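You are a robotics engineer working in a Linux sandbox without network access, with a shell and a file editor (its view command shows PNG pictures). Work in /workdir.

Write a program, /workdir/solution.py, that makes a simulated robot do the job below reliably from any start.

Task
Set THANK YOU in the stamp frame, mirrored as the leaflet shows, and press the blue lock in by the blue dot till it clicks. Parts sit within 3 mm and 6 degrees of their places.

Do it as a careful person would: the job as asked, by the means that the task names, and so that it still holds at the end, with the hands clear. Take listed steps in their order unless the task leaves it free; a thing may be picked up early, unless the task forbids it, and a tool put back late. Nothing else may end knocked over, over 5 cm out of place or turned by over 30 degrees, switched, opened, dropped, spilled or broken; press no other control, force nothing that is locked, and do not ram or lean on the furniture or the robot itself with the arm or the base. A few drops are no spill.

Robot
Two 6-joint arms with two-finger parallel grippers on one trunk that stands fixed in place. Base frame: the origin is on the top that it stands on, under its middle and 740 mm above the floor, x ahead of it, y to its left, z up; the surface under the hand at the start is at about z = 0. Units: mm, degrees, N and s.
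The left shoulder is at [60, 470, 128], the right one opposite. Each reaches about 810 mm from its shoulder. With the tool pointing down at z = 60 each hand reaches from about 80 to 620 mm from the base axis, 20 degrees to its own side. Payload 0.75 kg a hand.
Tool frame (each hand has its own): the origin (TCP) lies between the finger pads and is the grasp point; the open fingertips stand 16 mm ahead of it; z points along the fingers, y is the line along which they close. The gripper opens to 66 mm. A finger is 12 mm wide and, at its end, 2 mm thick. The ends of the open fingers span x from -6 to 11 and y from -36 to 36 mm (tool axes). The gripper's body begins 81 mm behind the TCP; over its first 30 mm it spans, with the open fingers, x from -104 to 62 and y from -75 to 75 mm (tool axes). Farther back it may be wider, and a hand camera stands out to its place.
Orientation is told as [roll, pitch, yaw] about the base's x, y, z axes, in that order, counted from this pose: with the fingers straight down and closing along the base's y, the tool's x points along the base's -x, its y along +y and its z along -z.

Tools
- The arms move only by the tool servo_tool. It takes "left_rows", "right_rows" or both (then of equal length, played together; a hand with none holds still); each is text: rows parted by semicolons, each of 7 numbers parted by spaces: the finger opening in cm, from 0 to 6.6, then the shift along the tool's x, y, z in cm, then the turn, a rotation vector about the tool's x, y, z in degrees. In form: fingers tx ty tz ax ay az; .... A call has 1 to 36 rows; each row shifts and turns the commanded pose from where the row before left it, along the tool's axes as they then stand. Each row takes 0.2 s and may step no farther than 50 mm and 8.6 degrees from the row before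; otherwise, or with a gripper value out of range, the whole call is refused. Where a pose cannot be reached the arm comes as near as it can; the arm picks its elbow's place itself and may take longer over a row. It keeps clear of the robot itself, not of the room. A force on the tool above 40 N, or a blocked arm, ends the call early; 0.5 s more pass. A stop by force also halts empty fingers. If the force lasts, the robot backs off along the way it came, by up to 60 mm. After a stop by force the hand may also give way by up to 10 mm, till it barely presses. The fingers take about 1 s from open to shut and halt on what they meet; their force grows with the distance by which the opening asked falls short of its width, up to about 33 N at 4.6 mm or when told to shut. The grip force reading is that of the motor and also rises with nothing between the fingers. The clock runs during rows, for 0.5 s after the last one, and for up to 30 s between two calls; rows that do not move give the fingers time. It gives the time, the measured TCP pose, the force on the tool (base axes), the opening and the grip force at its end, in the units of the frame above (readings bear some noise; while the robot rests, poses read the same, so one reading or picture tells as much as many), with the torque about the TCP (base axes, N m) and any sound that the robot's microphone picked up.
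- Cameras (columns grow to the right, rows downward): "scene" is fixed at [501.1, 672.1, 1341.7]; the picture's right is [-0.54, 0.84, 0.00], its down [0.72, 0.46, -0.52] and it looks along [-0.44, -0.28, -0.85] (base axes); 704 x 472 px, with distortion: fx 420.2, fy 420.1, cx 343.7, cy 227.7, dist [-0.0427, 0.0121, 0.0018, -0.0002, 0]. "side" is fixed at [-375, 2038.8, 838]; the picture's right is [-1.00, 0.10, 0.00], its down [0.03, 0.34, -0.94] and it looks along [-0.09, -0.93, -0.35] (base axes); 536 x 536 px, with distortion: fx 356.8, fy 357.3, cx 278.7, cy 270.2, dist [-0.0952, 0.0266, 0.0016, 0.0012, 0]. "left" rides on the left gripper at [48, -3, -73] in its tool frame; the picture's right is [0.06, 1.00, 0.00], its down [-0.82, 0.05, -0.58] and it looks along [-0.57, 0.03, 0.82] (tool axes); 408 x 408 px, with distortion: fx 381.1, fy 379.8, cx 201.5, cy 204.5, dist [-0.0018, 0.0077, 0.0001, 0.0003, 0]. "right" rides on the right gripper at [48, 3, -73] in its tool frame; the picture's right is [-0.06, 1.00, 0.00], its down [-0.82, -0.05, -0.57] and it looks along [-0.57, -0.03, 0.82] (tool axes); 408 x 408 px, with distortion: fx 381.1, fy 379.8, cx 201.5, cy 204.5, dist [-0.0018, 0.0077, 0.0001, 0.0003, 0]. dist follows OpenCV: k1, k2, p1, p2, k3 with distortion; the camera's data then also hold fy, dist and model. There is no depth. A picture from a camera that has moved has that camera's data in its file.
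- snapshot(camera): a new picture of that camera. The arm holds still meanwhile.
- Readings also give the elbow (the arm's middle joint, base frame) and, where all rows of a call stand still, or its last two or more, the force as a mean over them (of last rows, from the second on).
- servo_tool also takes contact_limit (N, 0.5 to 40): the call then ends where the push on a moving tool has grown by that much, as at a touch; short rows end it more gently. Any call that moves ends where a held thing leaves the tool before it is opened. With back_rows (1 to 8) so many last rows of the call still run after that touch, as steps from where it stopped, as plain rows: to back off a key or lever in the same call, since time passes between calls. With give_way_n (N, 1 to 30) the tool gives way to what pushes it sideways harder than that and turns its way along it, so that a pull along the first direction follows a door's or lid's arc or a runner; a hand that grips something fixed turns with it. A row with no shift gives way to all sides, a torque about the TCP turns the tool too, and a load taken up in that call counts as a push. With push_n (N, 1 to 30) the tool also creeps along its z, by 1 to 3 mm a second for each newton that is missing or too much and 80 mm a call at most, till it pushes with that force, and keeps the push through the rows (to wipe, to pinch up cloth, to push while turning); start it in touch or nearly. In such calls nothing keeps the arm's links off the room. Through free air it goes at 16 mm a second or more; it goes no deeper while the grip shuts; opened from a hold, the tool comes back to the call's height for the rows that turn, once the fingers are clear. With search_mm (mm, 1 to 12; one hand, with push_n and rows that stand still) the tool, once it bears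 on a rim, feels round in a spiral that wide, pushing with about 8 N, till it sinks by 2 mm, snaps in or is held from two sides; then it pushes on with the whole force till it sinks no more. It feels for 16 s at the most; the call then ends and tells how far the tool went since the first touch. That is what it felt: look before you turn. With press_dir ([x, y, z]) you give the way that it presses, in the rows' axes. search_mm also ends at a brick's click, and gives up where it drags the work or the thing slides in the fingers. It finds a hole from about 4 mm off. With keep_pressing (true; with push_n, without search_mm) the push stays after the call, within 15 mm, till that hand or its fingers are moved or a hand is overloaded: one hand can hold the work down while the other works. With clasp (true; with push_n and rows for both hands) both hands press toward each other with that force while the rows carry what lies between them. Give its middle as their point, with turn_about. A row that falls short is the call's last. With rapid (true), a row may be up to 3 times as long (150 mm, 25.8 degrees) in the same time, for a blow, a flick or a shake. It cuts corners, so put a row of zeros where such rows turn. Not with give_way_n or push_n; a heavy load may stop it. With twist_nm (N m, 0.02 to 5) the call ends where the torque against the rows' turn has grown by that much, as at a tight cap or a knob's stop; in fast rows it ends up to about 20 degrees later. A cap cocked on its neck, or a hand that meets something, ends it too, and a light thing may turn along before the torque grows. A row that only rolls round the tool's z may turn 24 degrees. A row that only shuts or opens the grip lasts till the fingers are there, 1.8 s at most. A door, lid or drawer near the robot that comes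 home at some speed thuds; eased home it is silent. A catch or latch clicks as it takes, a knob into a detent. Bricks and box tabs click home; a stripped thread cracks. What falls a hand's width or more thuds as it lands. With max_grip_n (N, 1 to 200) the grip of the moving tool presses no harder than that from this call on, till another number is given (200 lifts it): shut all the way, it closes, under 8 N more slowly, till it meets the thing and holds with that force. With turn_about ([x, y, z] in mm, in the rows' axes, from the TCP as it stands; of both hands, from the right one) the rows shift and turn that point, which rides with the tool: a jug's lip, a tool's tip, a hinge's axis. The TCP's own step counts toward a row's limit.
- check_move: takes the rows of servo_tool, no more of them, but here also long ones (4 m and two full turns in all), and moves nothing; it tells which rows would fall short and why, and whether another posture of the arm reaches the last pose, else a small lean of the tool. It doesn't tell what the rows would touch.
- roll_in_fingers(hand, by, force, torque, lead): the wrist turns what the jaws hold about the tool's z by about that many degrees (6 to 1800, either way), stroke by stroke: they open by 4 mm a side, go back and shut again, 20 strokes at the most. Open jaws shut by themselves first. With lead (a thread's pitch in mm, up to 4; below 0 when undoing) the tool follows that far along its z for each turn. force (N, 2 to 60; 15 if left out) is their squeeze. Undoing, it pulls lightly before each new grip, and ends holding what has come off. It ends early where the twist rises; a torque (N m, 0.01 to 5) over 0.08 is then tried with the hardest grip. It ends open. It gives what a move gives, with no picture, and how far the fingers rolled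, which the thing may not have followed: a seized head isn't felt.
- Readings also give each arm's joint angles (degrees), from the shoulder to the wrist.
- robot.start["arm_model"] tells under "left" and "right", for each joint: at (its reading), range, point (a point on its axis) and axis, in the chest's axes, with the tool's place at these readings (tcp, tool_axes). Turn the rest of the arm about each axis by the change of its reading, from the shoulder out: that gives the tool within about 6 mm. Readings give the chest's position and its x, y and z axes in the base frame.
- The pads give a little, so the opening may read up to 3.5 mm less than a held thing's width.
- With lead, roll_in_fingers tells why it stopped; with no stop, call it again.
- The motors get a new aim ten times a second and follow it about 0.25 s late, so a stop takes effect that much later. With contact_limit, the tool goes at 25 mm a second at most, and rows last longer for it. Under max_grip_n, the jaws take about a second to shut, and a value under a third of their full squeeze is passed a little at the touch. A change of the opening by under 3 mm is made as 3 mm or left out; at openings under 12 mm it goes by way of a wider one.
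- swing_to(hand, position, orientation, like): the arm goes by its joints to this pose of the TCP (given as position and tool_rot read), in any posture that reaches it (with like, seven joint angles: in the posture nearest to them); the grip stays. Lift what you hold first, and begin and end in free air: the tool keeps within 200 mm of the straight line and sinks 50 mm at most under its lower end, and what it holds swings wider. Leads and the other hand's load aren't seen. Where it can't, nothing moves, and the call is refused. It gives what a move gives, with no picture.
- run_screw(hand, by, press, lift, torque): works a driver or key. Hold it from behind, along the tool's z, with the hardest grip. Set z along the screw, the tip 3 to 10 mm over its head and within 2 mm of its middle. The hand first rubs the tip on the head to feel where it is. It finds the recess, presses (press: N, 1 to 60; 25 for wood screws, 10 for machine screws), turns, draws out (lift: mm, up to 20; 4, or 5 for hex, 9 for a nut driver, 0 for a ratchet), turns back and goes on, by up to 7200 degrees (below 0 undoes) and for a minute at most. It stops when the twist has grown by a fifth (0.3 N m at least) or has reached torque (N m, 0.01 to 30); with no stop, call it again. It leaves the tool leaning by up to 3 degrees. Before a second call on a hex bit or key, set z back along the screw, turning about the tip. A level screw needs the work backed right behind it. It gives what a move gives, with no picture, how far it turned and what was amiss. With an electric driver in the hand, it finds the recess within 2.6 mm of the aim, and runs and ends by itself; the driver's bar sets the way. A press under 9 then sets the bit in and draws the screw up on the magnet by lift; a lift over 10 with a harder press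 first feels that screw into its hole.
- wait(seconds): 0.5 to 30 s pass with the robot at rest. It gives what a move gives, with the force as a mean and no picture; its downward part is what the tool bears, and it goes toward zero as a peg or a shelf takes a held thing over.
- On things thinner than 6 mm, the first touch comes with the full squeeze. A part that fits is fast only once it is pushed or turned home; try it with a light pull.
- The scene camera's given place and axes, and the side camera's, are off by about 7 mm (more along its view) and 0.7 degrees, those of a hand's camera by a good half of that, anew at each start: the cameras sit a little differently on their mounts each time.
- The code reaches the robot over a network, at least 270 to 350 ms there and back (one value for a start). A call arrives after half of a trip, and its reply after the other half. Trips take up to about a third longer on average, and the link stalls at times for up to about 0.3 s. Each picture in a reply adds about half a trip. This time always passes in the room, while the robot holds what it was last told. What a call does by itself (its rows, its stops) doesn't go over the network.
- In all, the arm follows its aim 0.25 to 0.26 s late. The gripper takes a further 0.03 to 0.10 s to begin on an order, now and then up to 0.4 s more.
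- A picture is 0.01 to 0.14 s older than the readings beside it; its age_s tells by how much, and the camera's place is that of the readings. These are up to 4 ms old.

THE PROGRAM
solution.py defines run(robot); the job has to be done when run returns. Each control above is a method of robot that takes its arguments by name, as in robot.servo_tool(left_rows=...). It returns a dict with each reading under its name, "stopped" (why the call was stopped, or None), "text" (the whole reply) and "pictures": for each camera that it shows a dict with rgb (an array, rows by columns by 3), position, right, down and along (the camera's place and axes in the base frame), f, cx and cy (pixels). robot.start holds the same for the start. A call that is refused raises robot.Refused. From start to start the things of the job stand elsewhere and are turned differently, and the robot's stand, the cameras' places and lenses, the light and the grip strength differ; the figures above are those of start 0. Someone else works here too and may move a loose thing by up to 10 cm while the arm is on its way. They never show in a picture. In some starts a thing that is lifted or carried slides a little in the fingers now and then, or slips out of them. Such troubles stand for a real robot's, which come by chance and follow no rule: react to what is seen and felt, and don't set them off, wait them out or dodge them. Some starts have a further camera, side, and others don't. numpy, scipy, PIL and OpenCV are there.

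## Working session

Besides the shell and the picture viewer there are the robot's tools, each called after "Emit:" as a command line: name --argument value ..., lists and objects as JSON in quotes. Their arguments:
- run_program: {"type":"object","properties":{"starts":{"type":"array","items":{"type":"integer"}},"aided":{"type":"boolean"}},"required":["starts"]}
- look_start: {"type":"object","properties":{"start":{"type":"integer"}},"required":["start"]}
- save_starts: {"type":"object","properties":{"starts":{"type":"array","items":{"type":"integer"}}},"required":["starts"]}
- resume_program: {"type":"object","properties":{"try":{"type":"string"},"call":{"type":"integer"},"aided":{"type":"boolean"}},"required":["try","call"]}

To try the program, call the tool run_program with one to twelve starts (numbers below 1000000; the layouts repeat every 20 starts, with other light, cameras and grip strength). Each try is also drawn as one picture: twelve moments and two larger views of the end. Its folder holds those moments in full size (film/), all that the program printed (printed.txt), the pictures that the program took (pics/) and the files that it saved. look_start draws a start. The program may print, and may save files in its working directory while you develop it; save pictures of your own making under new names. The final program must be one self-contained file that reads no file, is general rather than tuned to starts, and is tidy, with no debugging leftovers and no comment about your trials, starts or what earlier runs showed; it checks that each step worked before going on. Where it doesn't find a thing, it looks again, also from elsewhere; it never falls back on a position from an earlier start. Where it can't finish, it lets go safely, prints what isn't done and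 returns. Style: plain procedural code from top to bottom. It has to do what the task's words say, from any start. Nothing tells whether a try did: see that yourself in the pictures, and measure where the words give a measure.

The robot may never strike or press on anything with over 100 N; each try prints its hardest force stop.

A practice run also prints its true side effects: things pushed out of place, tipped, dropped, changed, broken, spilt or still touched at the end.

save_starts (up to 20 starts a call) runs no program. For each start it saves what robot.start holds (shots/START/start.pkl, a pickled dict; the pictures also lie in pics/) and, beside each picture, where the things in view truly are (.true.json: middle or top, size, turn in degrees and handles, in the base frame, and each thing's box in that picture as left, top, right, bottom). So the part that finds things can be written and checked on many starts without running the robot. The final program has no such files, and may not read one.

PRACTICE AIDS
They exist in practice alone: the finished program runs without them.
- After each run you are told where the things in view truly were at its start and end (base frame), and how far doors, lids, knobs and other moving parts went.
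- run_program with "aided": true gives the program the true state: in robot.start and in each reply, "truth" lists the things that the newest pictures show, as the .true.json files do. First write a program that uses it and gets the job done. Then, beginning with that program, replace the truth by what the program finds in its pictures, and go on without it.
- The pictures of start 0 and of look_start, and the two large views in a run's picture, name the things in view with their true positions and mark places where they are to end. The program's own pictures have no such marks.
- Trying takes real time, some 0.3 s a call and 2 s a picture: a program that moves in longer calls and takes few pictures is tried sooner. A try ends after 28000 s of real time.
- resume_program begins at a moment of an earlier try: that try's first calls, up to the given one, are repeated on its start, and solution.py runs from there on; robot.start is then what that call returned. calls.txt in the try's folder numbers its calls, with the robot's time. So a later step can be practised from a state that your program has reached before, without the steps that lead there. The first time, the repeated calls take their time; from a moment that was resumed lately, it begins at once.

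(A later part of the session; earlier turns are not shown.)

```bash
cd /workdir && cat p6.py p7.py
```

```text
# ---------------------------------------------------------------- planning

def symmetries(name):
    """The turns that leave a part looking the same."""
    halves = [turn(Z, 0), turn(Z, np.pi), turn(X, np.pi), turn(Y, np.pi)]
    if name == 'spacer':
        return np.array(halves + [half @ turn(X, np.pi / 2) for half in halves])
    return np.array(halves if name == 'lock' else halves[:2] if name in ('H', 'N', 'O') else halves[:1])


def slot(name):
    """A part's place in the frame's axes, with the line tight against the channel's far end."""
    before = sum(SIZES[other][0] for other in LINE[:LINE.index(name)])
    width, _, height = SIZES[name]
    return shift([CHANNEL_SIZE[0] / 2 - before - width / 2, 0, FRAME_SIZE[2] / 2 - CHANNEL_SIZE[2] + height / 2])


def misplacement(world, thing):
    """How a part is shifted and turned from its place, in the frame's axes."""
    steps = difference(invert(world.frame) @ thing.pose @ symmetries(thing.name), slot(thing.name))
    return steps[length(steps[:, 3:]).argmin()]


def in_line(world, thing):
    """Whether a part stands in the channel about at its place. The parts that follow push it home."""
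    if thing.name not in LINE:
        return False
    step = misplacement(world, thing)
    return -8 < step[0] < 4 and abs(step[1]) < 4 and abs(step[2]) < (10 if thing.name == 'lock' else 5) and length(step[3:]) < 8 * DEG


def shortfall(gap, least, ample):
    """A cost that grows as a gap falls from ample to the least allowed."""
    return np.where(gap < least, np.inf, 3 * ramp(gap, ample, least) ** 2)


def rate(arm, tools, hovers, opening, boxes):
    """The cost of tool poses and the poses above them: strain, slant, and want of room for the hand."""
    costs = strain(joints_for(arm, tools)) + 0.5 * strain(joints_for(arm, hovers)) + 1.5 * (1 + tools[:, 2, 2])
    for points, least, ample in [(finger_points(opening), 0, 7), (body_points(), 5, 20)]:
        possible = np.isfinite(costs)
        costs[possible] += shortfall(clearance(tools[possible], points, boxes), least, ample)
    return costs


def staying_bonus(arm, hovers):
    """Favours the plan that the hand is already following."""
    steps = difference(hovers, whereabouts(arm))
    return 1.0 * ramp(length(steps[:, 3:]), 20 * DEG, 6 * DEG) * ramp(length(steps[:, :2]), 90, 10)


def raised(poses, sizes):
    """The shift that lifts parts at these poses above all the others."""
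    return shift(Z * (PARTS_TOP + 10 + half_height(poses, sizes) - poses[..., 2, 3])[..., None])


def turns_left(name, poses):
    """How many quarter turns it takes to stand parts at these poses up. An unread part should lie."""
    if name == 'unread':
        return 1 + 0.5 * np.abs(poses[..., 2, 2])
    return np.arccos(np.clip((poses[..., None, :, :] @ symmetries(name))[..., 2, 2].max(-1), -1, 1)) / (np.pi / 2)


def slot_plans(world, arm, part, grips, opening):
    """For each grip, the cost of setting the part straight into the frame, and the turn that it goes in with."""
    costs = np.full((len(grips), len(symmetries(part.name))), np.inf)
    if part.name == world.wanted:
        place = world.frame @ slot(part.name)
        tools = place @ invert(grips[:, None] @ symmetries(part.name))
        upright = (tools[..., 2, 2] < -np.cos(24 * DEG)) & (np.abs(tools[..., :3, 1] @ place[:3, 1]) > 0.95)
        if upright.any():
            hovers = raised(place, part.size) @ tools[upright]
            costs[upright] = rate(arm, tools[upright], hovers, opening, obstacles(world, part))
            if arm.held is not None:
                costs[upright] -= staying_bonus(arm, hovers)
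    return costs.min(1), symmetries(part.name)[costs.argmin(1)]


def stances(part):
    """The six ways for a part to stand on the board, and what each costs in further handling."""
    faces = np.array([turn(Z, 0), turn(X, np.pi)] + [turn(axis, side * np.pi / 2) for axis in (X, Y) for side in (-1, 1)])
    return shift(Z * (BOARD_TOP + half_height(faces, part.size))[:, None]) @ faces, 4 + 5 * turns_left(part.name, faces)


def stance_costs(part, grips, opening):
    """What each stance would cost with each grip on an empty board."""
    poses, further = stances(part)
    tools = poses @ invert(grips)[:, None]
    costs = further + 1.5 * (1 + tools[..., 2, 2])
    for points, least, ample in [(finger_points(opening)[:8], 0, 7), (box_corners(HAND_BOXES), 5, 20)]:
        costs += shortfall((tools[..., 2, :3] @ points.T).min(-1) + tools[..., 2, 3] - BOARD_TOP, least, ample)
    return costs


def open_spots(world, part):
    """Spots on the board to put a part down on, with costs that favour room and easy reach."""
    spots = carry(world.board, grid(np.arange(-240, 241, 20), np.arange(-110, 111, 20), [-BOARD_TOP / 2]))
    boxes = part_boxes(world, part) + [(world.frame, FRAME_SIZE)]
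    room = np.min([box_distance(spots + 22 * Z, pose, size) for pose, size in boxes], 0)
    reach = strain(joints_for(world.arms[0], shift(spots + 60 * Z) @ turn(Z, -np.pi / 3) @ TOOL_DOWN))
    costs = 0.5 * shortfall(room, 28, 55) + ramp(room, 100, 30) + np.minimum(reach, 3) + world.whim[:len(spots)]
    chosen = []
    for k in np.argsort(costs)[:np.isfinite(costs).sum()]:
        if len(chosen) < 24 and all(length(spots[k] - spots[other]) > 35 for other in chosen):
            chosen.append(k)
    return spots[chosen], costs[chosen]


def board_plan(world, arm, part, grip, opening, spots):
    """The cheapest way to put a held part down on the board: its cost and the part's pose."""
    poses, further = stances(part)
    bare = stance_costs(part, grip[None], opening)[0]
    useful = np.isfinite(bare) & (bare < bare.min() + 6)
    if not useful.any() or not len(spots[0]):
        return np.inf, None
    places = shift(spots[0])[:, None, None] @ turn(Z, np.arange(0, 360, 20) * DEG)[:, None] @ poses[useful]
    costs = np.broadcast_to(spots[1][:, None, None] + further[useful], places.shape[:3]).ravel()
    places = places.reshape(-1, 4, 4)
    tools = places @ invert(grip)
    hovers = raised(places, part.size) @ tools
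    costs = costs + rate(arm, tools, hovers, opening, obstacles(world, part))
    if arm.held is not None:
        costs -= staying_bonus(arm, hovers)
    return costs.min(), places[costs.argmin()]


def grips_across(part, axis):
    """Grips that close along one of the part's axes, as its poses in the tool's axes, by orientation
    and by the fingertips' place on it. Also what each costs for a poor hold."""
    across = [turn(Z, np.pi / 2), turn(Z, 0), turn(X, np.pi / 2)][axis]
    turns = (turn(Y, np.arange(0, 360, 7.5) * DEG) @ np.array([across, turn(X, np.pi) @ across])[:, None]).reshape(-1, 4, 4)
    turns = turns[(part.pose @ invert(turns))[:, 2, 2] < -np.cos(58 * DEG)]
    offsets = grid([-8, -4, 0, 4, 8], [0], np.arange(-8, 11, 2))
    grips = shift(FINGERTIP + offsets) @ turns[:, None]
    pad = carry(invert(grips), FINGERTIP + grid([-3.5, 0, 3.5], [0], [-1, -4, -7, -10]))
    bite = ramp((part.size / 2 - np.abs(pad)).min(-1), -1.5, 2.5).mean(-1)
    return grips, shortfall(bite, 0.45, 1) + 0.003 * (offsets ** 2).sum(1)


def best_grasp(world, part):
    """The arm and grasp that bring a part toward its place at the least cost, or None."""
    options = []
    for arm, axis in itertools.product(world.arms, range(3)):
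        opening = part.size[axis] + 2 * FINGER_ROOM
        grips, costs = grips_across(part, axis)
        good = np.isfinite(costs)
        if not good.any():
            continue
        tools = part.pose @ invert(grips[good])
        back = np.maximum((PARTS_TOP + 12 - carry(tools, FINGERTIP[None])[:, 0, 2]) / -tools[:, 2, 2], 40)
        hovers = tools @ shift(-Z * back[:, None])
        costs[good] += rate(arm, tools, hovers, opening, obstacles(world, part)) - staying_bonus(arm, hovers)
        hover_poses, direct, staged = np.zeros_like(grips), np.full(costs.shape, np.inf), np.full(costs.shape, np.inf)
        hover_poses[good], good = hovers, np.isfinite(costs)
        if good.any():
            direct[good] = slot_plans(world, arm, part, grips[good], opening)[0]
            staged[good] = stance_costs(part, grips[good], opening).min(1)
        for row, k in enumerate((costs + np.minimum(direct, staged)).argmin(1)):
            options.append(SimpleNamespace(arm=arm, grip=grips[row, k], hover=hover_poses[row, k], opening=opening,
                                           cost=costs[row, k], direct=direct[row, k], staged=staged[row, k]))
    options.sort(key=lambda option: option.cost + min(option.direct, option.staged))
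    best, least, spots = None, np.inf, open_spots(world, part)
    for option in options[:12]:
        if option.cost + min(option.direct, option.staged) > least - 0.5:
            break
        if option.staged < option.direct:
            option.staged = board_plan(world, option.arm, part, option.grip, option.opening, spots)[0]
        if option.cost + min(option.direct, option.staged) < least:
            best, least = option, option.cost + min(option.direct, option.staged)
    return best


# ---------------------------------------------------------------- handling

def successor(world, thing):
    """What the list now holds in a thing's place, or None."""
    same = [other for other in world.things if family(other.name) == family(thing.name)
            and length(other.pose[:3, 3] - thing.pose[:3, 3]) < 18]
    return min(same, key=lambda other: length(other.pose[:3, 3] - thing.pose[:3, 3]), default=None)


def closing_axis(grip):
    return np.abs(grip[1, :3]).argmax()


def holding(arm):
    return arm.width > arm.held.size[closing_axis(arm.grip)] - 5


def withdraw(world, arm):
    rise(world, arm, -whereabouts(arm)[:3, 2])


def let_go(world, arm):
    """Opens the fingers, lists the part where the hand left it, draws back and looks."""
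    part, width = arm.held, arm.held.size[closing_axis(arm.grip)]
    part.pose, part.shown, part.doubts, part.confirmed = whereabouts(arm) @ arm.grip, 0.5, 0, False
    world.last_seen[part.name] = part.pose[:3, 3]
    if holding(arm):
        keep(world, part)
    arm.held = None
    set_fingers(world, arm, width + 2 * FINGER_ROOM)
    withdraw(world, arm)
    observe(world, look(world, arm))


def weigh_width(arm):
    """What the fingers' opening tells: the give of the pads, an unread block's width, or which side of the lock they hold."""
    part, axis = arm.held, closing_axis(arm.grip)
    width = arm.width + np.median(arm.gives or [PAD_GIVE])
    if part.name == 'unread' and axis == 0 and 12 < width < 32:
        part.size = np.r_[width, part.size[1:]]
    elif part.name == 'lock' and axis > 0 and (width > 28.5) != (axis == 2):
        arm.grip = arm.grip @ turn(X, np.pi / 2)
    elif part.name in STROKES and abs(width - part.size[axis]) < 1.2:
        arm.gives.append(part.size[axis] - arm.width)
    return abs(width - part.size[axis]) < 3.5 or (part.name == 'unread' and 12 < width < 36)


def close_on(world, part, grasp):
    """Goes the last of the way, shuts the fingers and lifts. False if they hold nothing of the part's width."""
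    arm, axis = grasp.arm, closing_axis(grasp.grip)
    if not place_tool(world, arm, part.pose @ invert(grasp.grip), (2, 2, 2.5)):
        withdraw(world, arm)
        observe(world, look(world, arm))
        return False
    grip = invert(whereabouts(arm)) @ part.pose
    set_fingers(world, arm, 0)
    closing = grip[:3, axis] * np.sign(grip[1, axis])
    arm.held, arm.grip = part, nudge(grip, np.r_[-grip[1, 3] * Y, np.cross(closing, Y)])
    world.things = [thing for thing in world.things if thing is not part]
    if not weigh_width(arm):
        let_go(world, arm)
        return False
    rise(world, arm)
    return True


def pick_up(world, part):
    """Closes in on a part, looking and planning anew at each stage. Gives the arm that holds it, or None."""
    name = part.name
    for stage in range(7):
        grasp = best_grasp(world, part)
        if grasp is None:
            return None
        arm, tool = grasp.arm, part.pose @ invert(grasp.grip)
        step = difference(invert(tool) @ whereabouts(arm), np.eye(4))
        short = FINGERTIP[2] + 5 - carry(grasp.grip, CORNERS * part.size)[:, 2].min()
        lined_up = stage > 0 and length(step[3:]) < 16 * DEG and length(step[:2]) < 18 and step[2] > -150
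        if lined_up and step[2] > -short - 10 and length(step[3:]) < 9 * DEG and length(step[:2]) < 6:
            return arm if close_on(world, part, grasp) else None
        arm.opening = grasp.opening
        if lined_up:
            glide(world, arm, tool @ shift(-short * Z))
        else:
            for any_arm in world.arms:
                withdraw(world, any_arm)
            travel(world, arm, grasp.hover)
        observe(world, look(world, arm))
        part = successor(world, part)
        if part is None or part.name != name:
            return None
    return None


def check_load(world, arm):
    """Looks at the held part and at what lies below it. None if the part is gone."""
    view = look(world, arm)
    if not holding(arm):
        return None
    measure_grip(world, view)
    observe(world, view)
    return view


def put_down(world, arm, place):
    """Lowers the held part until it stands on the board."""
    glide(world, arm, shift(8 * Z) @ place @ invert(arm.grip))
    for _ in range(3):
        glide(world, arm, shift(-2 * Z) @ place @ invert(arm.grip), pace=4)
        if (whereabouts(arm) @ arm.grip)[2, 3] < place[2, 3] + 2:
            break
        place = shift(-1.5 * Z) @ place


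def line_end(world, name):
    """How far along the channel from its place a part would meet the one before it."""
    return 0 if name == LINE[0] else min(misplacement(world, known(world, LINE[LINE.index(name) - 1]))[0], 0)


def line_up(world, arm):
    """Measures the held part and the frame in one picture. Gives how the part is off its place, or None if either is gone."""
    view = check_load(world, arm)
    if view is None or not view.shows_frame:
        return None
    return difference(invert(world.frame) @ view.tool @ arm.grip, slot(arm.held.name))


def insert(world, arm):
    """Lowers the held part into the channel a little short of the line, and slides it up to the line.
    The lock has no room for that: it first pushes the line tight, and goes down along its end."""
    name, mouth = arm.held.name, CHANNEL_SIZE[2] + 4

    def tool_at(along, above):
        return world.frame @ shift([along, 0, above]) @ slot(name) @ invert(arm.grip)

    for attempt in range(3):
        for _ in range(3):
            entry = line_end(world, name) - ENTRY_GAP
            place_tool(world, arm, tool_at(entry, mouth), (2.5, 0.8, 2.5))
            step = line_up(world, arm)
            if step is None:
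                return False
            if abs(step[1]) < 1 and length(step[3:]) < 2.5 * DEG and step[0] < line_end(world, name) - 2.5:
                break
        if name == 'lock':
            entry = 1.5 + attempt
            glide(world, arm, tool_at(entry, mouth), pace=3)
        glide(world, arm, tool_at(entry, -1), pace=3)
        if difference(whereabouts(arm), tool_at(entry, 0))[2] < 9:
            break
        glide(world, arm, shift(8 * Z) @ whereabouts(arm))
    else:
        return False
    for push in (2.5, 4.5, 6.5) if name != 'lock' else ():
        glide(world, arm, tool_at(push, -push / 2), pace=3)
        step = line_up(world, arm)
        if step is None:
            return False
        if step[0] > -1 and step[2] < 2.5:
            break
    return True


def press_lock(world):
    """Presses on the lock with shut fingertips, harder and harder, until it clicks."""
    lock = known(world, 'lock')
    top = world.frame @ slot('lock') @ shift([-1.5, 0, lock.size[2] / 2 + max(misplacement(world, lock)[2], 0)])
    tools = top @ turn(Z, np.arange(4) * np.pi / 2) @ TOOL_DOWN @ shift(-FINGERTIP)
    hovers = shift(25 * Z) @ tools
    costs = [rate(arm, shift(8 * Z) @ tools, hovers, 0, obstacles(world, lock)) - staying_bonus(arm, hovers) for arm in world.arms]
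    index, best = np.unravel_index(np.argmin(costs), np.shape(costs))
    arm = world.arms[index]
    arm.opening = WIDE_OPEN
    travel(world, arm, hovers[best])
    tool = invert(world.frame) @ tools[best]
    observe(world, look(world, arm))
    set_fingers(world, arm, 0)
    for force in (10, 20, 30):
        if world.clicked or not place_tool(world, arm, shift(5 * Z) @ world.frame @ tool, (1.5, 1.5, 2.5)):
            break
        play(world, arm, np.tile(arm.command, (15, 1)), push_n=force)
        arm.command, arm.in_step = arm.joints, False
        glide(world, arm, shift(25 * Z) @ whereabouts(arm))
        swing(world, arm, joints_for(arm, hovers[best]))
    set_fingers(world, arm, WIDE_OPEN)
    observe(world, look(world, arm))


def deliver(world, arm):
    """Takes the held part into the frame if the grip allows it, and else to the board, turned toward upright."""
    part, to_frame = arm.held, True
    world.clicked = False
    opening = part.size[closing_axis(arm.grip)] + 2 * FINGER_ROOM
    for _ in range(8):
        if check_load(world, arm) is None:
            break
        cost, place = board_plan(world, arm, part, arm.grip, opening, open_spots(world, part))
        direct, symmetry = slot_plans(world, arm, part, arm.grip[None], opening)
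        into_frame = to_frame and np.isfinite(direct[0]) and direct[0] < cost + 1
        if into_frame:
            arm.grip = arm.grip @ symmetry[0]
            place = world.frame @ shift(-ENTRY_GAP * X) @ slot(part.name)
        if place is None:
            break
        hover = raised(place, part.size) @ place @ invert(arm.grip)
        step = difference(hover, whereabouts(arm))
        if length(step[:3]) > 30 or length(step[3:]) > 15 * DEG:
            travel(world, arm, hover)
        elif not into_frame:
            put_down(world, arm, place)
            break
        elif insert(world, arm) or not holding(arm):
            break
        else:
            to_frame = False
            rise(world, arm)
    let_go(world, arm)
```

```bash
cd /workdir && cat p9.py devtail.py devhooks.py build.sh ed.py rep.py tr.py t11.py
```

```text
# ---------------------------------------------------------------- the job

def known(world, name):
    named = [thing for thing in world.things if thing.name == name]
    return max(named, key=lambda thing: thing.score + thing.confirmed, default=None)


def survey(world):
    """Looks the board and its surroundings over, row by row."""
    spots = grid(np.linspace(290, -290, 5), [-135, 0, 125], [10]).reshape(5, 3, 3)
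    spots[1::2] = spots[1::2, ::-1]
    for spot in carry(world.board, spots.reshape(-1, 3)):
        view = look_at(world, [world.arms[int(spot[1] < 0)]], spot, 290)
        if view is not None:
            learn_grey(world, view)
            observe(world, view)


def search(world, name, scatter):
    """Looks for a part from new places, beginning where it was last seen, until it or a new unread block turns up."""
    unread = sum(thing.name == 'unread' for thing in world.things)
    start = world.last_seen.get(name, world.board[:3, 3])
    spots = carry(world.board, grid(np.linspace(-420, 420, 7), [-260, -135, 0, 125], [10]))
    spots[:, :2] += world.random.normal(0, scatter, (len(spots), 2))
    for spot in [start * [1, 1, 0], *spots[np.argsort(length(spots - start))]]:
        view = look_at(world, world.arms, spot, 290)
        if view is not None:
            observe(world, view)
        if known(world, name) or (name in STROKES and sum(thing.name == 'unread' for thing in world.things) > unread):
            return


def examine(world, thing):
    """Looks at an unread block from above and from both ends. Gives it back if it is still unread."""
    for end in (0, 1, -1):
        along = thing.pose[:3, 2] * [1, 1, 0]
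        if end == 1:
            ends = along * np.sign(thing.pose[2, 2] + 0.01)
        direction = Z if end == 0 else Z + 1.2 * end * ends
        view = look_at(world, world.arms, thing.pose[:3, 3], 160, direction=direction)
        if view is not None:
            observe(world, view)
        thing = successor(world, thing)
        if thing is None or thing.name != 'unread':
            return None
    return thing


def move_part(world, part):
    world.whim = world.random.uniform(0, 0.3, 400)
    world.last_seen[part.name] = part.pose[:3, 3]
    arm = pick_up(world, part)
    if arm is not None:
        deliver(world, arm)
    for arm in world.arms:
        withdraw(world, arm)


def look_over_line(world, name, attempt):
    slant = world.frame[:3, :3] @ [[0, 0, 1], [-0.6, 0, 1], [-0.4, 0.6, 1], [-0.4, -0.6, 1]][attempt % 4]
    view = look_at(world, world.arms, (world.frame @ slot(name))[:3, 3], 170, direction=slant)
    if view is not None:
        observe(world, view)
    return view


def strays(world):
    """The things that lie in or on the frame without being part of the line."""
    return [thing for thing in world.things if not in_line(world, thing)
            and box_distance(thing.pose[:3, 3], world.frame, FRAME_SIZE + [0, 0, 80]) < 0]


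def tries_at(world, thing):
    return sum(length(thing.pose[:3, 3] - place) < 25 for place in world.tried)


def work_on(world, name, attempt):
    """Takes the next step toward setting a part."""
    world.wanted, part = name, known(world, name)
    unread = [thing for thing in world.things if thing.name == 'unread' and tries_at(world, thing) < 2]
    in_the_way = [thing for thing in strays(world) if tries_at(world, thing) < 3]
    if in_the_way:
        world.tried.append(in_the_way[0].pose[:3, 3])
        move_part(world, in_the_way[0])
    elif part is not None and in_line(world, part):
        look_over_line(world, name, attempt)
    elif part is not None:
        move_part(world, part)
    elif name in STROKES and unread:
        block = min(unread, key=lambda thing: abs(thing.size[0] - SIZES[name][0]) + 10 * tries_at(world, thing))
        world.tried.append(block.pose[:3, 3])
        block = examine(world, block)
        if block is not None:
            move_part(world, block)
    else:
        search(world, name, min(8 * attempt, 40))
        world.tried = []


def is_set(world, name):
    part = known(world, name)
    return part is not None and part.confirmed and in_line(world, part)


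def set_part(world, name):
    for attempt in range(24):
        if is_set(world, name):
            return True
        work_on(world, name, attempt)
    return False


def make_world(robot):
    arms = [SimpleNamespace(hand=hand, calibration=np.zeros(16), skew=np.zeros(6), opening=WIDE_OPEN, in_step=False,
                            held=None, grip=None, gives=[], grey=np.zeros(3), greys=[]) for hand in SIDE]
    world = SimpleNamespace(robot=robot, arms=arms, things=[], last_seen={}, tried=[], frame=None, board=None, leaflet=None,
                            wanted=None, clicked=False, random=np.random.default_rng(0))
    note_reply(world, robot.start)
    for arm in arms:
        arm.command = arm.joints
    return world


def do_job(world):
    """Gives what is left undone, or None."""
    if not (find_frame(world) and calibrate(world)):
        return 'the stamp frame was not found, so nothing is set'
    world.leaflet = world.board @ shift([0, 180, -BOARD_TOP / 2]) @ turn(X, -LEAFLET_LEAN)
    survey(world)
    for index, name in enumerate(LINE):
        if not set_part(world, name):
            return 'not set: ' + ', '.join(LINE[index:])
    for _ in range(2):
        if not world.clicked:
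            press_lock(world)
    return None if world.clicked else 'the lock did not click'


def run(robot):
    world = make_world(robot)
    swing(world, world.arms[1], PARKED)
    undone = do_job(world)
    for arm in world.arms:
        move_joints(world, arm, PARKED)
    print('Not done: ' + undone if undone else 'THANK YOU is set and the lock has clicked.')


# ======== development logging only
import pickle as _pk, time as _time, traceback as _tb, os as _os
np.set_printoptions(linewidth=220, suppress=True, precision=2)
_LOG = []
_DBG = []
def dbg(*a):
    _DBG.append('[%d] ' % len(_LOG) + ' '.join(str(x) for x in a))
class _Rec:
    def __init__(s, robot):
        s._r = robot; s.start = robot.start; s.Refused = robot.Refused
    def __getattr__(s, name):
        def call(**kw):
            try:
                r = getattr(s._r, name)(**kw)
            except s.Refused as e:
                _LOG.append((name, kw, 'REFUSED ' + str(e))); dbg('REFUSED', name, e); raise
            _LOG.append((name, kw, {k: v for k, v in r.items() if k != 'pictures'}))
            if name == 'snapshot':
                _LOG[-1][2]['pictures'] = {c: {**p, 'rgb': cv2.imencode('.png', p['rgb'])[1]} for c, p in r['pictures'].items()}
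            else:
                extra = [l for l in r['text'].split('\n') if l and not l.startswith(('left_', 'right_', 'chest', 'time_s', 'left joints allow', 'right joints allow'))]
                if extra or r['stopped']: dbg(name, 'STOPPED' if r['stopped'] else '', r['stopped'] or '', extra)
            return r
        return call
_run = run
def _wrap(name, after):
    f = globals()[name]
    def g(*a, **k):
        r = f(*a, **k); after(r, *a, **k); return r
    globals()[name] = g
def _save(robot):
    _pk.dump(({k: v for k, v in robot.start.items() if k != 'pictures'}, _LOG), open('calls.pkl', 'wb'))
    open('dbg.txt', 'w').write('\n'.join(_DBG) + '\n')
def run(robot):
    t = _time.process_time()
    try:
        _run(_Rec(robot))
    except Exception:
        print(_tb.format_exc()[-1500:])
    finally:
        print('calls', len(_LOG), 'pics', sum(l[0] == 'snapshot' for l in _LOG), 'cpu %.0f' % (_time.process_time() - t))
        _save(robot)
_U = np.array([1, 1, 1, DEG, DEG, DEG])
def _t(p): return 'None' if p is None else '%s%s ln%.0f s%.2f' % (p.name, p.pose[:3, 3].round(1), np.degrees(lean(p.pose)), p.score)
def _pre(name, before):
    f = globals()[name]
    def g(*a, **k):
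        before(*a, **k); return f(*a, **k)
    globals()[name] = g
_STATES = {}
def _state(w, *a):
    r, w.robot = w.robot, None
    rep, w.reply = w.reply, {k: v for k, v in w.reply.items() if k != 'pictures'}
    _STATES[len(_LOG)] = _pk.dumps(w); w.robot = r; w.reply = rep
    _pk.dump(_STATES, open('states.pkl', 'wb')) if a and a[0] == 'save' else None
_WORLD = []
_wrap('make_world', lambda r, robot: _WORLD.append(r))
_save0 = _save
def _save(robot):
    _save0(robot); _pk.dump(_STATES, open('states.pkl', 'wb'))
_pre('look', _state)
_wrap('sight_landmark', lambda r, w, v, lm: r or dbg('not seen', lm))
_wrap('move_joints', lambda r, w, a, j: dbg('  travel', a.hand, np.degrees(j).round(0), 'err', np.degrees(a.joints - j).round(1), 'tcp', a.reading[:3, 3].round(0)))
_wrap('glide', lambda r, w, a, t, **k: dbg('    glide', (t @ shift(FINGERTIP))[:3, 3].round(0), 'miss', (difference(whereabouts(a) @ shift(FINGERTIP), t @ shift(FINGERTIP)) / _U).round(1), 'F', np.round(w.reply[a.hand + '_contact_force'])))
_wrap('swing', lambda r, w, a, j: dbg('  swing', a.hand, 'err', np.degrees(a.joints - j).round(1)))
_wrap('survey', lambda r, w: dbg('SURVEY', '; '.join(_t(t) for t in w.things)))
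_pre('work_on', lambda w, n, k: (_state(w), dbg('WORK', n, k, _t(known(w, n)), 't=%.0f' % w.reply['time_s'])))
_pre('search', lambda w, n, k: dbg('SEARCH', n))
_wrap('examine', lambda r, w, t: dbg('EXAMINED', _t(t), '->', _t(successor(w, t))))
_wrap('best_grasp', lambda r, w, p: dbg('  grasp', _t(p), 'NONE' if r is None else '%s ax%d tilt %.0f c%.1f d%.1f s%.1f off %s' % (r.arm.hand, closing_axis(r.grip), np.degrees(np.arccos(-(p.pose @ invert(r.grip))[2, 2])), r.cost, r.direct, r.staged, (r.grip[:3, 3] - FINGERTIP)[::2])))
_wrap('set_fingers', lambda r, w, a, o: dbg('  fingers %.0f -> %.1f' % (o, a.width)))
_mg = measure_grip
def measure_grip(w, v):
    g = v.arm.grip; r = _mg(w, v); dbg('  grip %.2f' % r, 'change', (difference(v.arm.grip, g) / _U).round(1), 'at', (v.arm.grip[:3, 3] - FINGERTIP).round(1), 'w', v.arm.width); return r
_rf = follow_frame
def follow_frame(w, v, d):
    g = w.frame; r = _rf(w, v, d); c = (difference(w.frame, g) / _U)[[0, 1, 2, 5]].round(1)
    if np.abs(c).max() > 1.2: dbg('  frame', r, c)
    return r
_wrap('line_up', lambda r, w, a: dbg('  line_up', None if r is None else (r / _U).round(1)))
_pre('press_lock', lambda w: (_state(w), dbg('PRESS')))
_wrap('insert', lambda r, w, a: dbg('  INSERT', r))
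_pre('put_down', lambda w, a, p: dbg('  PUT', p[:3, 3].round(0), 'turns', turns_left(a.held.name, p)))
def _line(w): dbg('  LINE', ' '.join('%s%s%s' % (n[:2], '' if known(w, n).confirmed else '?', (misplacement(w, known(w, n)) / _U).round(1)[:3]) for n in LINE if known(w, n) and in_line(w, known(w, n))))
_wrap('let_go', lambda r, w, a: _line(w))
_wrap('press_lock', lambda r, w: _line(w))
_wrap('play', lambda r, w, a, c, **k: k and dbg('  PUSH', k, (whereabouts(a) @ shift(FINGERTIP))[:3, 3].round(1), w.reply[a.hand + '_contact_force']))
#!/bin/sh
# build.sh [final]
if [ "$1" = final ]; then cat p[1-9].py > solution.py; else cat p[1-9].py devtail.py devhooks.py > solution.py; fi
python -m py_compile solution.py
def sub(f,a,b,n=1):
    s=open(f).read(); assert s.count(a)>=1,(f,a); open(f,'w').write(s.replace(a,b) if n==0 else s.replace(a,b,n))
def cut(f,a,b,new):
    s=open(f).read();i=s.index(a);j=s.index(b,i+1) if b else len(s);open(f,'w').write(s[:i]+new+s[j:])
# rep.py RUN call... : re-run perception on logged pictures from the saved states and draw the result
from dlib import *
def state(run,i):
    d=sorted(glob.glob('runs/'+run+'*'))[-1]
    if d not in CACHE: CACHE[d]=pickle.load(open(d+'/states.pkl','rb')),calls(run)[1]
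    S,L=CACHE[d];w=pickle.loads(S[i-1]);r=L[i-1][2];h,p=shot(r);arm=w.arms[h=='right'];v=make_view(arm,p,arm.width);read_colours(v);v.rgb=p['rgb'];return w,v,r
CACHE={}
def picture(w,v,i,k=1):
    im=cv2.resize(v.rgb[...,::-1],None,fx=k,fy=k,interpolation=cv2.INTER_CUBIC)
    for t in w.things:
        if (t.pose[:3,3]-v.camera[:3,3])@v.camera[:3,2]>30:
            draw(im,v,t,dict(unread=(0,0,255),spacer=(255,0,255)).get(t.name,(0,255,0)),k);cv2.putText(im,'%.2f'%t.score,tuple((project(v,t.pose[:3,3])*k).astype(int).tolist()),0,.45,(255,255,255),1)
    if v.arm.held is not None: draw(im,v,SimpleNamespace(name=v.arm.held.name,size=v.arm.held.size,pose=v.tool@v.arm.grip),(255,255,0),k)
    e=frame_edges()[:,0];e=carry(w.frame,e[e[:,2]>12]);e=e[(e-v.camera[:3,3])@v.camera[:3,2]>30]
    for p in project(v,e)*k: cv2.circle(im,(int(p[0]*16),int(p[1]*16)),16,(0,255,255),-1,cv2.LINE_AA,4)
    cv2.putText(im,str(i),(4,24),0,.9,(0,255,0),2);return im
def rerun(w,v):
    arm=v.arm
    if arm.held is not None and holding(arm): measure_grip(w,v)
    observe(w,v)
if __name__=='__main__':
    o=[];ids=[]
    for a in sys.argv[2:]:
        if '-' in a: lo,hi=map(int,a.split('-'));ids+=[i+1 for i,l in enumerate(calls(sys.argv[1])[1]) if l[0]=='snapshot' and lo<=i+1<=hi]
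        else: ids.append(int(a))
    for i in ids:
        w,v,r=state(sys.argv[1],i);rerun(w,v);o.append(picture(w,v,i))
    montage(o,4,'v/a.png',1)
# tr.py RUN name-part call... : truth at calls
import sys
from view import calls
L=calls(sys.argv[1])[1]
ids=[]
for a in sys.argv[3:]:
    if '-' in a: lo,hi=map(int,a.split('-'));ids+=[i+1 for i,l in enumerate(L) if l[0]=='snapshot' and lo<=i+1<=hi]
    else: ids.append(int(a))
for i in ids:
    t=L[i-1][2].get('truth');t=t['things'] if isinstance(t,dict) else t
    print(i,'; '.join('%s %s y%s t%s z%s'%(x['name'].replace('letter ','').replace(' block',''),x['centre'],x['yaw'],x['tilt'],x.get('foot_top_z')) for x in t or [] if any(k in x['name'] for k in sys.argv[2].split(','))))
from rep import *
S=pickle.load(open(sorted(glob.glob('runs/'+sys.argv[1]+'*'))[-1]+'/states.pkl','rb'));w=pickle.loads(S[int(sys.argv[2])])
for t in w.things: print(t.name,t.pose[:3,3].round(0),'%.2f'%t.score,t.confirmed,'lean %.0f'%np.degrees(lean(t.pose)))
p=known(w,sys.argv[3]);print(p.pose.round(2));w.whim=np.zeros(400);spots=open_spots(w,p)
for arm in w.arms:
  for axis in range(3):
    op=p.size[axis]+13;grips,costs=grips_across(p,axis);good=np.isfinite(costs)
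    if not good.any(): continue
    tools=p.pose@invert(grips[good]);back=np.maximum((PARTS_TOP+12-carry(tools,FINGERTIP[None])[:,0,2])/-tools[:,2,2],40);hov=tools@shift(-Z*back[:,None])
    costs[good]+=rate(arm,tools,hov,op,obstacles(w,p));good=np.isfinite(costs);st=np.full(costs.shape,np.inf)
    if good.any(): st[good]=stance_costs(p,grips[good],op).min(1)
    for row,k in enumerate((costs+st).argmin(1)):
        if np.isfinite(costs[row,k]+st[row,k]): print(arm.hand,axis,'tilt %.0f'%np.degrees(np.arccos(-(p.pose@invert(grips[row,k]))[2,2])),'%.1f %.1f'%(costs[row,k],st[row,k]),'%.1f'%board_plan(w,arm,p,grips[row,k],op,spots)[0])
```

```bash
cd /workdir && ls runs; grep -n "WORK\|LINE\|PRESS\|INSERT" runs/014*45*/dbg.txt | cut -c1-220 | tail -42; awk '/WORK lock 0/,0' runs/014*45*/dbg.txt | cut -c1-200 | head -120
```

```text
002_start0
003_start0
004_start1
004_start5
004_start9
005_start1
005_start13
005_start5
005_start9
006_start13
007_start13
008_start2
009_start1
010_start22
010_start24
010_start26
010_start27
010_start31
010_start34
010_start35
010_start36
010_start37
010_start39
011_start40
012_start40
012_start41
013_start40
014_start45
014_start49
190:[182] WORK N 1 N[274.3   4.2  41.2] ln0 s0.36 t=386
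209:[196]   INSERT True
213:[199]   LINE T[0.2 0.4 1.3] H[-0.1  0.2  0.6] A[-0.2 -0.1  0.9] N[ 2.7 -0.2  0.8]
214:[199] WORK K 0 K[ 186.6 -115.3   15.8] ln0 s0.60 t=414
240:[218]   INSERT True
243:[221]   LINE T[0.2 0.4 1.3] H[-0.1  0.2  0.6] A[-0.2 -0.1  0.9] N[ 2.7 -0.2  0.8] K[ 0.9 -0.1  0.9]
244:[221] WORK spacer 0 spacer[480.3 200.3  25.4] ln0 s0.56 t=455
274:[242]   INSERT True
277:[245]   LINE T[0.2 0.4 1.3] H[-0.1  0.2  0.6] A[-0.2 -0.1  0.9] N[ 2.7 -0.2  0.8] K[ 0.9 -0.1  0.9]
278:[245] WORK spacer 1 None t=497
282:[247] WORK spacer 2 spacer[275.3  23.9  37.8] ln0 s0.81 t=503
285:[249] WORK spacer 3 spacer[274.1  24.   37.5] ln0 s0.81 t=507
288:[251] WORK spacer 4 spacer[276.   22.6  37.1] ln0 s0.81 t=511
291:[253] WORK spacer 5 None t=516
298:[261] WORK spacer 6 spacer[267.6  23.3  43.2] ln34 s0.58 t=530
304:[265] WORK spacer 7 None t=540
309:[269] WORK spacer 8 spacer[275.1  24.   37.7] ln0 s0.55 t=549
311:[271] WORK Y 0 Y[ 455.3 -134.3   29.6] ln0 s0.79 t=552
338:[291]   INSERT True
341:[294]   LINE T[0.2 0.4 1.3] H[-0.3 -0.1  0.4] A[-1.2 -0.3  2.2] N[-6.2  0.2  1.3] K[-1.5  0.3  1.5] sp[-1.1  0.3  1.8] Y[ 1.1 -0.3  1.3]
342:[294] WORK O 0 O[449.7  40.6  28.8] ln0 s0.72 t=596
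362:[311]   INSERT False
372:[320]   LINE T[0.2 0.4 1.3] H[-0.3 -0.1  0.4] A[-1.2 -0.3  2.2] N[-6.2  0.2  1.3] K[-1.5  0.3  1.5] sp[-1.1  0.3  1.8] Y[ 1.1 -0.3  1.3]
373:[320] WORK O 1 O[379.   76.2  29.3] ln0 s0.83 t=642
389:[333]   INSERT False
399:[342]   LINE T[0.2 0.4 1.3] H[-0.3 -0.1  0.4] A[-1.2 -0.3  2.2] N[-6.2  0.2  1.3] K[-1.5  0.3  1.5] sp[-1.1  0.3  1.8] Y[ 1.1 -0.3  1.3]
400:[342] WORK O 2 O[379.3  54.6  29.2] ln0 s0.79 t=681
424:[361]   INSERT True
427:[364]   LINE T[0.2 0.4 1.3] H[-0.3 -0.1  0.4] A[-1.2 -0.3  2.2] N[-6.2  0.2  1.3] K[-1.5  0.3  1.5] sp[-1.1  0.3  1.8] Y[ 1.1 -0.3  1.3] O[ 0.2 -0.   0.7]
428:[364] WORK U 0 None t=717
432:[367] WORK U 1 U[358.3 224.4  28.6] ln0 s0.82 t=727
454:[385]   INSERT True
457:[388]   LINE T[0.2 0.4 1.3] H[-0.3 -0.1  0.4] A[-1.2 -0.3  2.2] N[-6.2  0.2  1.3] K[-1.5  0.3  1.5] sp[-1.1  0.3  1.8] Y[ 1.1 -0.3  1.3] O[ 0.2 -0.   0.7] U[-0.1 -0.2  0.8]
458:[388] WORK lock 0 lock[429.7 -19.6  20.1] ln0 s0.77 t=768
478:[406]   LINE T[0.2 0.4 1.3] H[-0.3 -0.1  0.4] A[-1.2 -0.3  2.2] N[-6.2  0.2  1.3] K[-1.5  0.3  1.5] sp[-1.1  0.3  1.8] Y[ 1.1 -0.3  1.3] O[ 0.2 -0.   0.7] U[-0.1 -0.2  0.8]
479:[406] WORK lock 1 lock[460.8 119.3  27.7] ln0 s0.77 t=807
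508:[430]   INSERT True
511:[433]   LINE T[0.2 0.4 1.3] H[-0.3 -0.1  0.4] A[-1.2 -0.3  2.2] N[-6.2  0.2  1.3] K[-1.5  0.3  1.5] sp[-1.1  0.3  1.8] Y[ 1.1 -0.3  1.3] O[ 0.2 -0.   0.7] U[ 0.1 -0.   1.3] lo[-1.  -0.1  3.1]
512:[433] PRESS
531:[452]   LINE T[0.2 0.4 1.3] H[-0.3 -0.1  0.4] A[-1.2 -0.3  2.2] N[-6.2  0.2  1.3] K[-1.5  0.3  1.5] sp[-1.1  0.3  1.8] Y[ 1.1 -0.3  1.3] O[ 0.2 -0.   0.7] U[ 0.1 -0.   1.3] lo[-1.  -0.1  3.1]
532:[452] PRESS
548:[469]   LINE T[0.2 0.4 1.3] H[-0.3 -0.1  0.4] A[-1.2 -0.3  2.2] N[-6.2  0.2  1.3] K[-1.5  0.3  1.5] sp[-1.1  0.3  1.8] Y[ 1.1 -0.3  1.3] O[ 0.2 -0.   0.7] U[ 0.1 -0.   1.3] lo[-1.  -0.1  3.1]
[388] WORK lock 0 lock[429.7 -19.6  20.1] ln0 s0.77 t=768
[388]   grasp lock[429.7 -19.6  20.1] ln0 s0.77 right ax1 tilt 38 c1.1 dinf s4.7 off [4. 2.]
[389]   travel left [  0. -15. 105.   0.  90.   0.] err [ 0.6 -0.7  0.2  0.   0.5  0.3] tcp [336. 473. 235.]
[390]   travel right [32. 40. 66. 40. 71. 87.] err [ 0.   0.1 -0.3 -0.1 -0.1 -0.4] tcp [459. -71.  83.]
[391]   grasp lock[430.6 -21.5  21.5] ln1 s0.86 right ax1 tilt 38 c-0.1 dinf s4.7 off [4. 2.]
[392]     glide [437. -36.  35.] miss [-0.4  0.2 -2.5 -0.3 -0.5  0.2] F [3. 1. 5.]
[393]   grasp lock[430.6 -21.3  21.3] ln0 s0.79 right ax1 tilt 38 c0.1 dinf s4.7 off [4. 2.]
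[394]     glide [432. -25.  20.] miss [ 1.4  1.5  2.2  0.1 -0.4 -0. ] F [-16. -11.   4.]
[395]   fingers 0 -> 27.0
[396]     glide [435. -23.  79.] miss [-0.3 -1.5 -0.8 -0.1 -0.4  0.3] F [ 1.  0. -8.]
[397]   grip 0.74 change [ 0.3 -0.1 -0.4  0.   0.9 -0.1] at [ 2.4 -0.1  2.8] w 27.0
[398]   travel right [ 48.  48.  55.  45.  36. -58.] err [ 0.1 -0.2  0.6  0.3 -0.5 -0.8] tcp [464. 102. 100.]
[399]   grip 0.90 change [-0.3  0.1  0.3  0.1 -1.1 -0.1] at [ 2.2 -0.   3.1] w 27.0
[399]   PUT [458. 117.  26.] turns 9.486373847239932e-09
[400]     glide [458. 116.  38.] miss [-0.9 -1.  -3.7 -0.4 -0.1  0.2] F [-6. -8.  4.]
[401]     glide [458. 116.  28.] miss [ 1.8  1.7  4.1  0.5 -0.7 -0. ] F [1. 1. 6.]
[402]     glide [458. 116.  27.] miss [ 1.7  1.3  4.9  0.9 -0.3 -0.7] F [13. 13.  6.]
[403]     glide [458. 116.  25.] miss [ 1.7  1.   6.5  0.7 -0.3 -0.5] F [-3. -3.  7.]
[404]   fingers 41 -> 40.7
[405]     glide [449.  62.  74.] miss [-2.5  0.3 -1.5 -0.1 -0.   0.5] F [14. 15. -5.]
[406]   LINE T[0.2 0.4 1.3] H[-0.3 -0.1  0.4] A[-1.2 -0.3  2.2] N[-6.2  0.2  1.3] K[-1.5  0.3  1.5] sp[-1.1  0.3  1.8] Y[ 1.1 -0.3  1.3] O[ 0.2 -0.   0.7] U[-0.1 -0.2  0.8]
[406] WORK lock 1 lock[460.8 119.3  27.7] ln0 s0.77 t=807
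[406]   grasp lock[460.8 119.3  27.7] ln0 s0.77 left ax1 tilt 0 c0.2 d0.6 s4.0 off [0. 4.]
[407]   travel right [  0. -15. 105.   0.  90.   0.] err [-0.3  0.   0.1 -0.3 -0.2 -0.4] tcp [ 341. -473.  233.]
[408]   travel left [-41.  39.  58.  -4.  80.  59.] err [ 0.  -1.1  2.  -0.1 -0.9 -0.1] tcp [459. 106.  91.]
[409]   grasp lock[458.6 120.6  25.5] ln0 s0.72 left ax1 tilt 0 c-0.8 d0.6 s4.0 off [0. 4.]
[410]     glide [459. 121.  45.] miss [-2.3  1.8 -1.8  0.3  0.1 -0.2] F [ 4. -3.  7.]
[411]   grasp lock[458.6 120.5  26.1] ln0 s0.66 left ax1 tilt 0 c-0.8 d0.6 s4.0 off [0. 4.]
[412]     glide [459. 121.  30.] miss [ 0.3 -1.   3.3 -0.5 -0.5 -0.2] F [ 3. -2.  6.]
[413]     glide [459. 121.  30.] miss [ 0.2  0.2  1.8 -0.2 -0.5  0.2] F [-7.  6.  3.]
[414]   fingers 0 -> 27.0
[415]     glide [459. 121.  90.] miss [-2.7  3.6  0.9  0.2  0.1 -0. ] F [ 3. -2. -8.]
[416]   grip 0.55 change [-1.3 -0.1  3.2 -0.   1.3  0. ] at [-1.5 -0.1  8.9] w 27.0
[417]   travel left [ -59.   15.   93.   -3.   70. -150.] err [-0.1 -0.6  0.4 -0.3 -0.1 -0.3] tcp [268. 100. 114.]
[418]   grip 0.86 change [ 0.2 -0.  -0.  -0.  -0.2 -0. ] at [-1.2 -0.1  8.9] w 27.0
[419]     glide [272. 111.  64.] miss [-0.5  1.7  0.9 -0.   0.  -0.1] F [ 1. -3.  6.]
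[420]   grip 0.93 change [ 1.4  0.1 -2.5  0.  -2.8  0. ] at [ 0.2 -0.   6.4] w 27.0
[420]   line_up [-7.4 -0.3 22.4 -0.1  2.7 -0.4]
[421]     glide [272. 113.  62.] miss [-0.6  1.5  3.   0.1 -0.2 -0. ] F [  9. -16.   0.]
[422]     glide [272. 113.  62.] miss [-0.1 -1.1  2.8 -0.7 -0.2 -0.1] F [-4.  4.  2.]
[423]     glide [272. 113.  62.] miss [ 1.3  1.   0.4 -0.1 -0.3  0.3] F [-7.  9.  0.]
[424]     glide [272. 113.  62.] miss [-2.2 -0.3 -0.2 -0.   0.5 -0.1] F [-7. 11. -2.]
[425]   grip 0.72 change [ 0.1 -0.  -0.3  0.  -0.3 -0. ] at [ 0.3 -0.1  6.1] w 27.0
[425]   line_up [-6.8 -2.4 18.7 -0.5  0.4  0.2]
[426]     glide [272. 113.  61.] miss [-1.2  1.8  2.1  0.  -0.3  0.1] F [  8. -15.   0.]
[427]     glide [272. 113.  61.] miss [-0.4  2.   1.9 -0.2 -0.2  0.1] F [-8. 12.  0.]
[428]   grip 0.92 change [ 0.1  0.  -0.1  0.  -0.   0. ] at [ 0.4 -0.   6. ] w 27.0
[428]   line_up [-8.7 -0.3 20.6  0.3 -0.2 -0. ]
[429]     glide [272. 105.  61.] miss [-1.7  1.3  0.5 -0.2  0.2  0.5] F [-7. 15. -3.]
[430]     glide [272. 105.  42.] miss [-1.1  2.9  3.   0.1 -0.2 -0.1] F [-0.  2. 10.]
[430]   INSERT True
[431]   fingers 41 -> 40.7
[432]     glide [270. 109.  70.] miss [-1.1  0.9  2.8 -0.1 -0.1  0. ] F [-2.  2. -9.]
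[433]   LINE T[0.2 0.4 1.3] H[-0.3 -0.1  0.4] A[-1.2 -0.3  2.2] N[-6.2  0.2  1.3] K[-1.5  0.3  1.5] sp[-1.1  0.3  1.8] Y[ 1.1 -0.3  1.3] O[ 0.2 -0.   0.7] U[ 0.1 -0.   1.3] lo[-1.  -0.1  3.1]
[433] PRESS
[434]   travel left [ -59.   15.   96.   -4.   67. -151.] err [-0.2 -0.6  0.6  0.2 -0.3 -0.4] tcp [268.  99. 101.]
[436]   fingers 0 -> 0.0
[437]     glide [271. 108.  59.] miss [-2.2  1.9 -0.7 -0.   0.  -0.1] F [ 1. -3.  7.]
[438]     glide [271. 108.  59.] miss [-1.   2.8 -2.1  0.5  0.3 -0. ] F [-9. 14. -2.]
[439]     glide [271. 108.  59.] miss [ 0.5  0.3 -0.8  0.2 -0.2 -0.1] F [-5.  9. -2.]
[440] servo_tool   ['heard: snap']
[440]   PUSH {'push_n': 10} [275.3 101.1  52.7] [0.3, 4.0, 15.4]
[441]     glide [275. 101.  78.] miss [-1.4 -2.8 -4.1 -0.1  0.1 -0. ] F [ -0.   2. -10.]
[442]   swing left err [-0.2  0.8  0.2  0.1 -0.3 -0.3]
[443]     glide [271. 108.  59.] miss [ 0.8  0.6 -0.1  0.1  0.3  0.1] F [ 2. -3.  6.]
[444]   PUSH {'push_n': 20} [272.1 107.9  52.4] [-2.0, 4.7, 24.0]
[445]     glide [272. 108.  77.] miss [ 0.4 -1.4 -8.   0.   0.   0.2] F [-2.  1. -9.]
[446]   swing left err [ 0.3  0.8  0.8 -0.2 -0.3  0.3]
[447]     glide [271. 108.  59.] miss [ 0.1 -0.8  0.   0.1  0.1 -0. ] F [ 3. -2.  7.]
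[448]   PUSH {'push_n': 30} [271.2 105.7  52.1] [0.0, 5.8, 36.0]
[449]     glide [271. 106.  77.] miss [ -1.8  -1.9 -15.3   0.6   0.2  -0.1] F [ -1.   2. -10.]
[450]   swing left err [-0.2  1.3  1.1  0.1 -0.7 -0. ]
[451]   fingers 66 -> 66.0
[452]   LINE T[0.2 0.4 1.3] H[-0.3 -0.1  0.4] A[-1.2 -0.3  2.2] N[-6.2  0.2  1.3] K[-1.5  0.3  1.5] sp[-1.1  0.3  1.8] Y[ 1.1 -0.3  1.3] O[ 0.2 -0.   0.7] U[ 0.1 -0.   1.3] lo[-1.  -0.1  3.1]
[452] PRESS
[453]   travel left [ -59.   15.   95.   -4.   67. -151.] err [-0.   0.2 -0.5 -0.2  0.4  0.2] tcp [270.  95. 101.]
[455]   fingers 0 -> 0.0
[456]     glide [272. 107.  59.] miss [ 0.6 -0.5 -0.4 -0.2  0.1  0. ] F [ 1. -4.  6.]
[457]   PUSH {'push_n': 10} [273.5 106.   52.5] [-4.3, 6.6, 10.8]
[458]     glide [274. 106.  78.] miss [ 1.1 -0.4 -3.9  0.5 -0.1  0.2] F [  0.   2. -10.]
[459]   swing left err [ 0.   0.6  0.3 -0.1 -0.3  0.1]
[460]     glide [272. 107.  59.] miss [ 0.3  0.1 -0.4  0.1 -0.   0. ] F [ 3. -2.  6.]
[461]   PUSH {'push_n': 20} [272.3 106.1  52.4] [-1.6, 5.3, 23.3]
[462]     glide [272. 106.  77.] miss [ 0.3 -0.8 -9.9  0.5  0.2  0.1] F [ -1.   2. -10.]
[463]   swing left err [-0.1  0.9  1.   0.1 -0.5 -0.2]
[464]     glide [272. 107.  59.] miss [ 1.1  0.1 -0.4  0.2  0.3 -0.2] F [ 2. -4.  7.]
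[465]   PUSH {'push_n': 30} [274.3 105.6  52.1] [-1.5, 5.7, 36.1]
[466]     glide [274. 106.  77.] miss [  0.5  -0.3 -15.9   0.4   0.3   0.2] F [ -0.   2. -11.]
[467]   swing left err [ 0.2  1.5  0.9 -0.1 -0.5  0.3]
[468]   fingers 66 -> 66.0
[469]   LINE T[0.2 0.4 1.3] H[-0.3 -0.1  0.4] A[-1.2 -0.3  2.2] N[-6.2  0.2  1.3] K[-1.5  0.3  1.5] sp[-1.1  0.3  1.8] Y[ 1.1 -0.3  1.3] O[ 0.2 -0.   0.7] U[ 0.1 -0.   1.3] lo[-1.  -0.1  3.1]
[470]   travel left [  0. -15. 105.   0.  90.   0.] err [ 0.4 -0.1 -0.1  0.   0.3  0.4] tcp [340. 472. 234.]
[471]   travel right [  0. -15. 105.   0.  90.   0.] err [ 0.1  0.2  0.   0.  -0.   0.2] tcp [ 340. -469.  232.]
```

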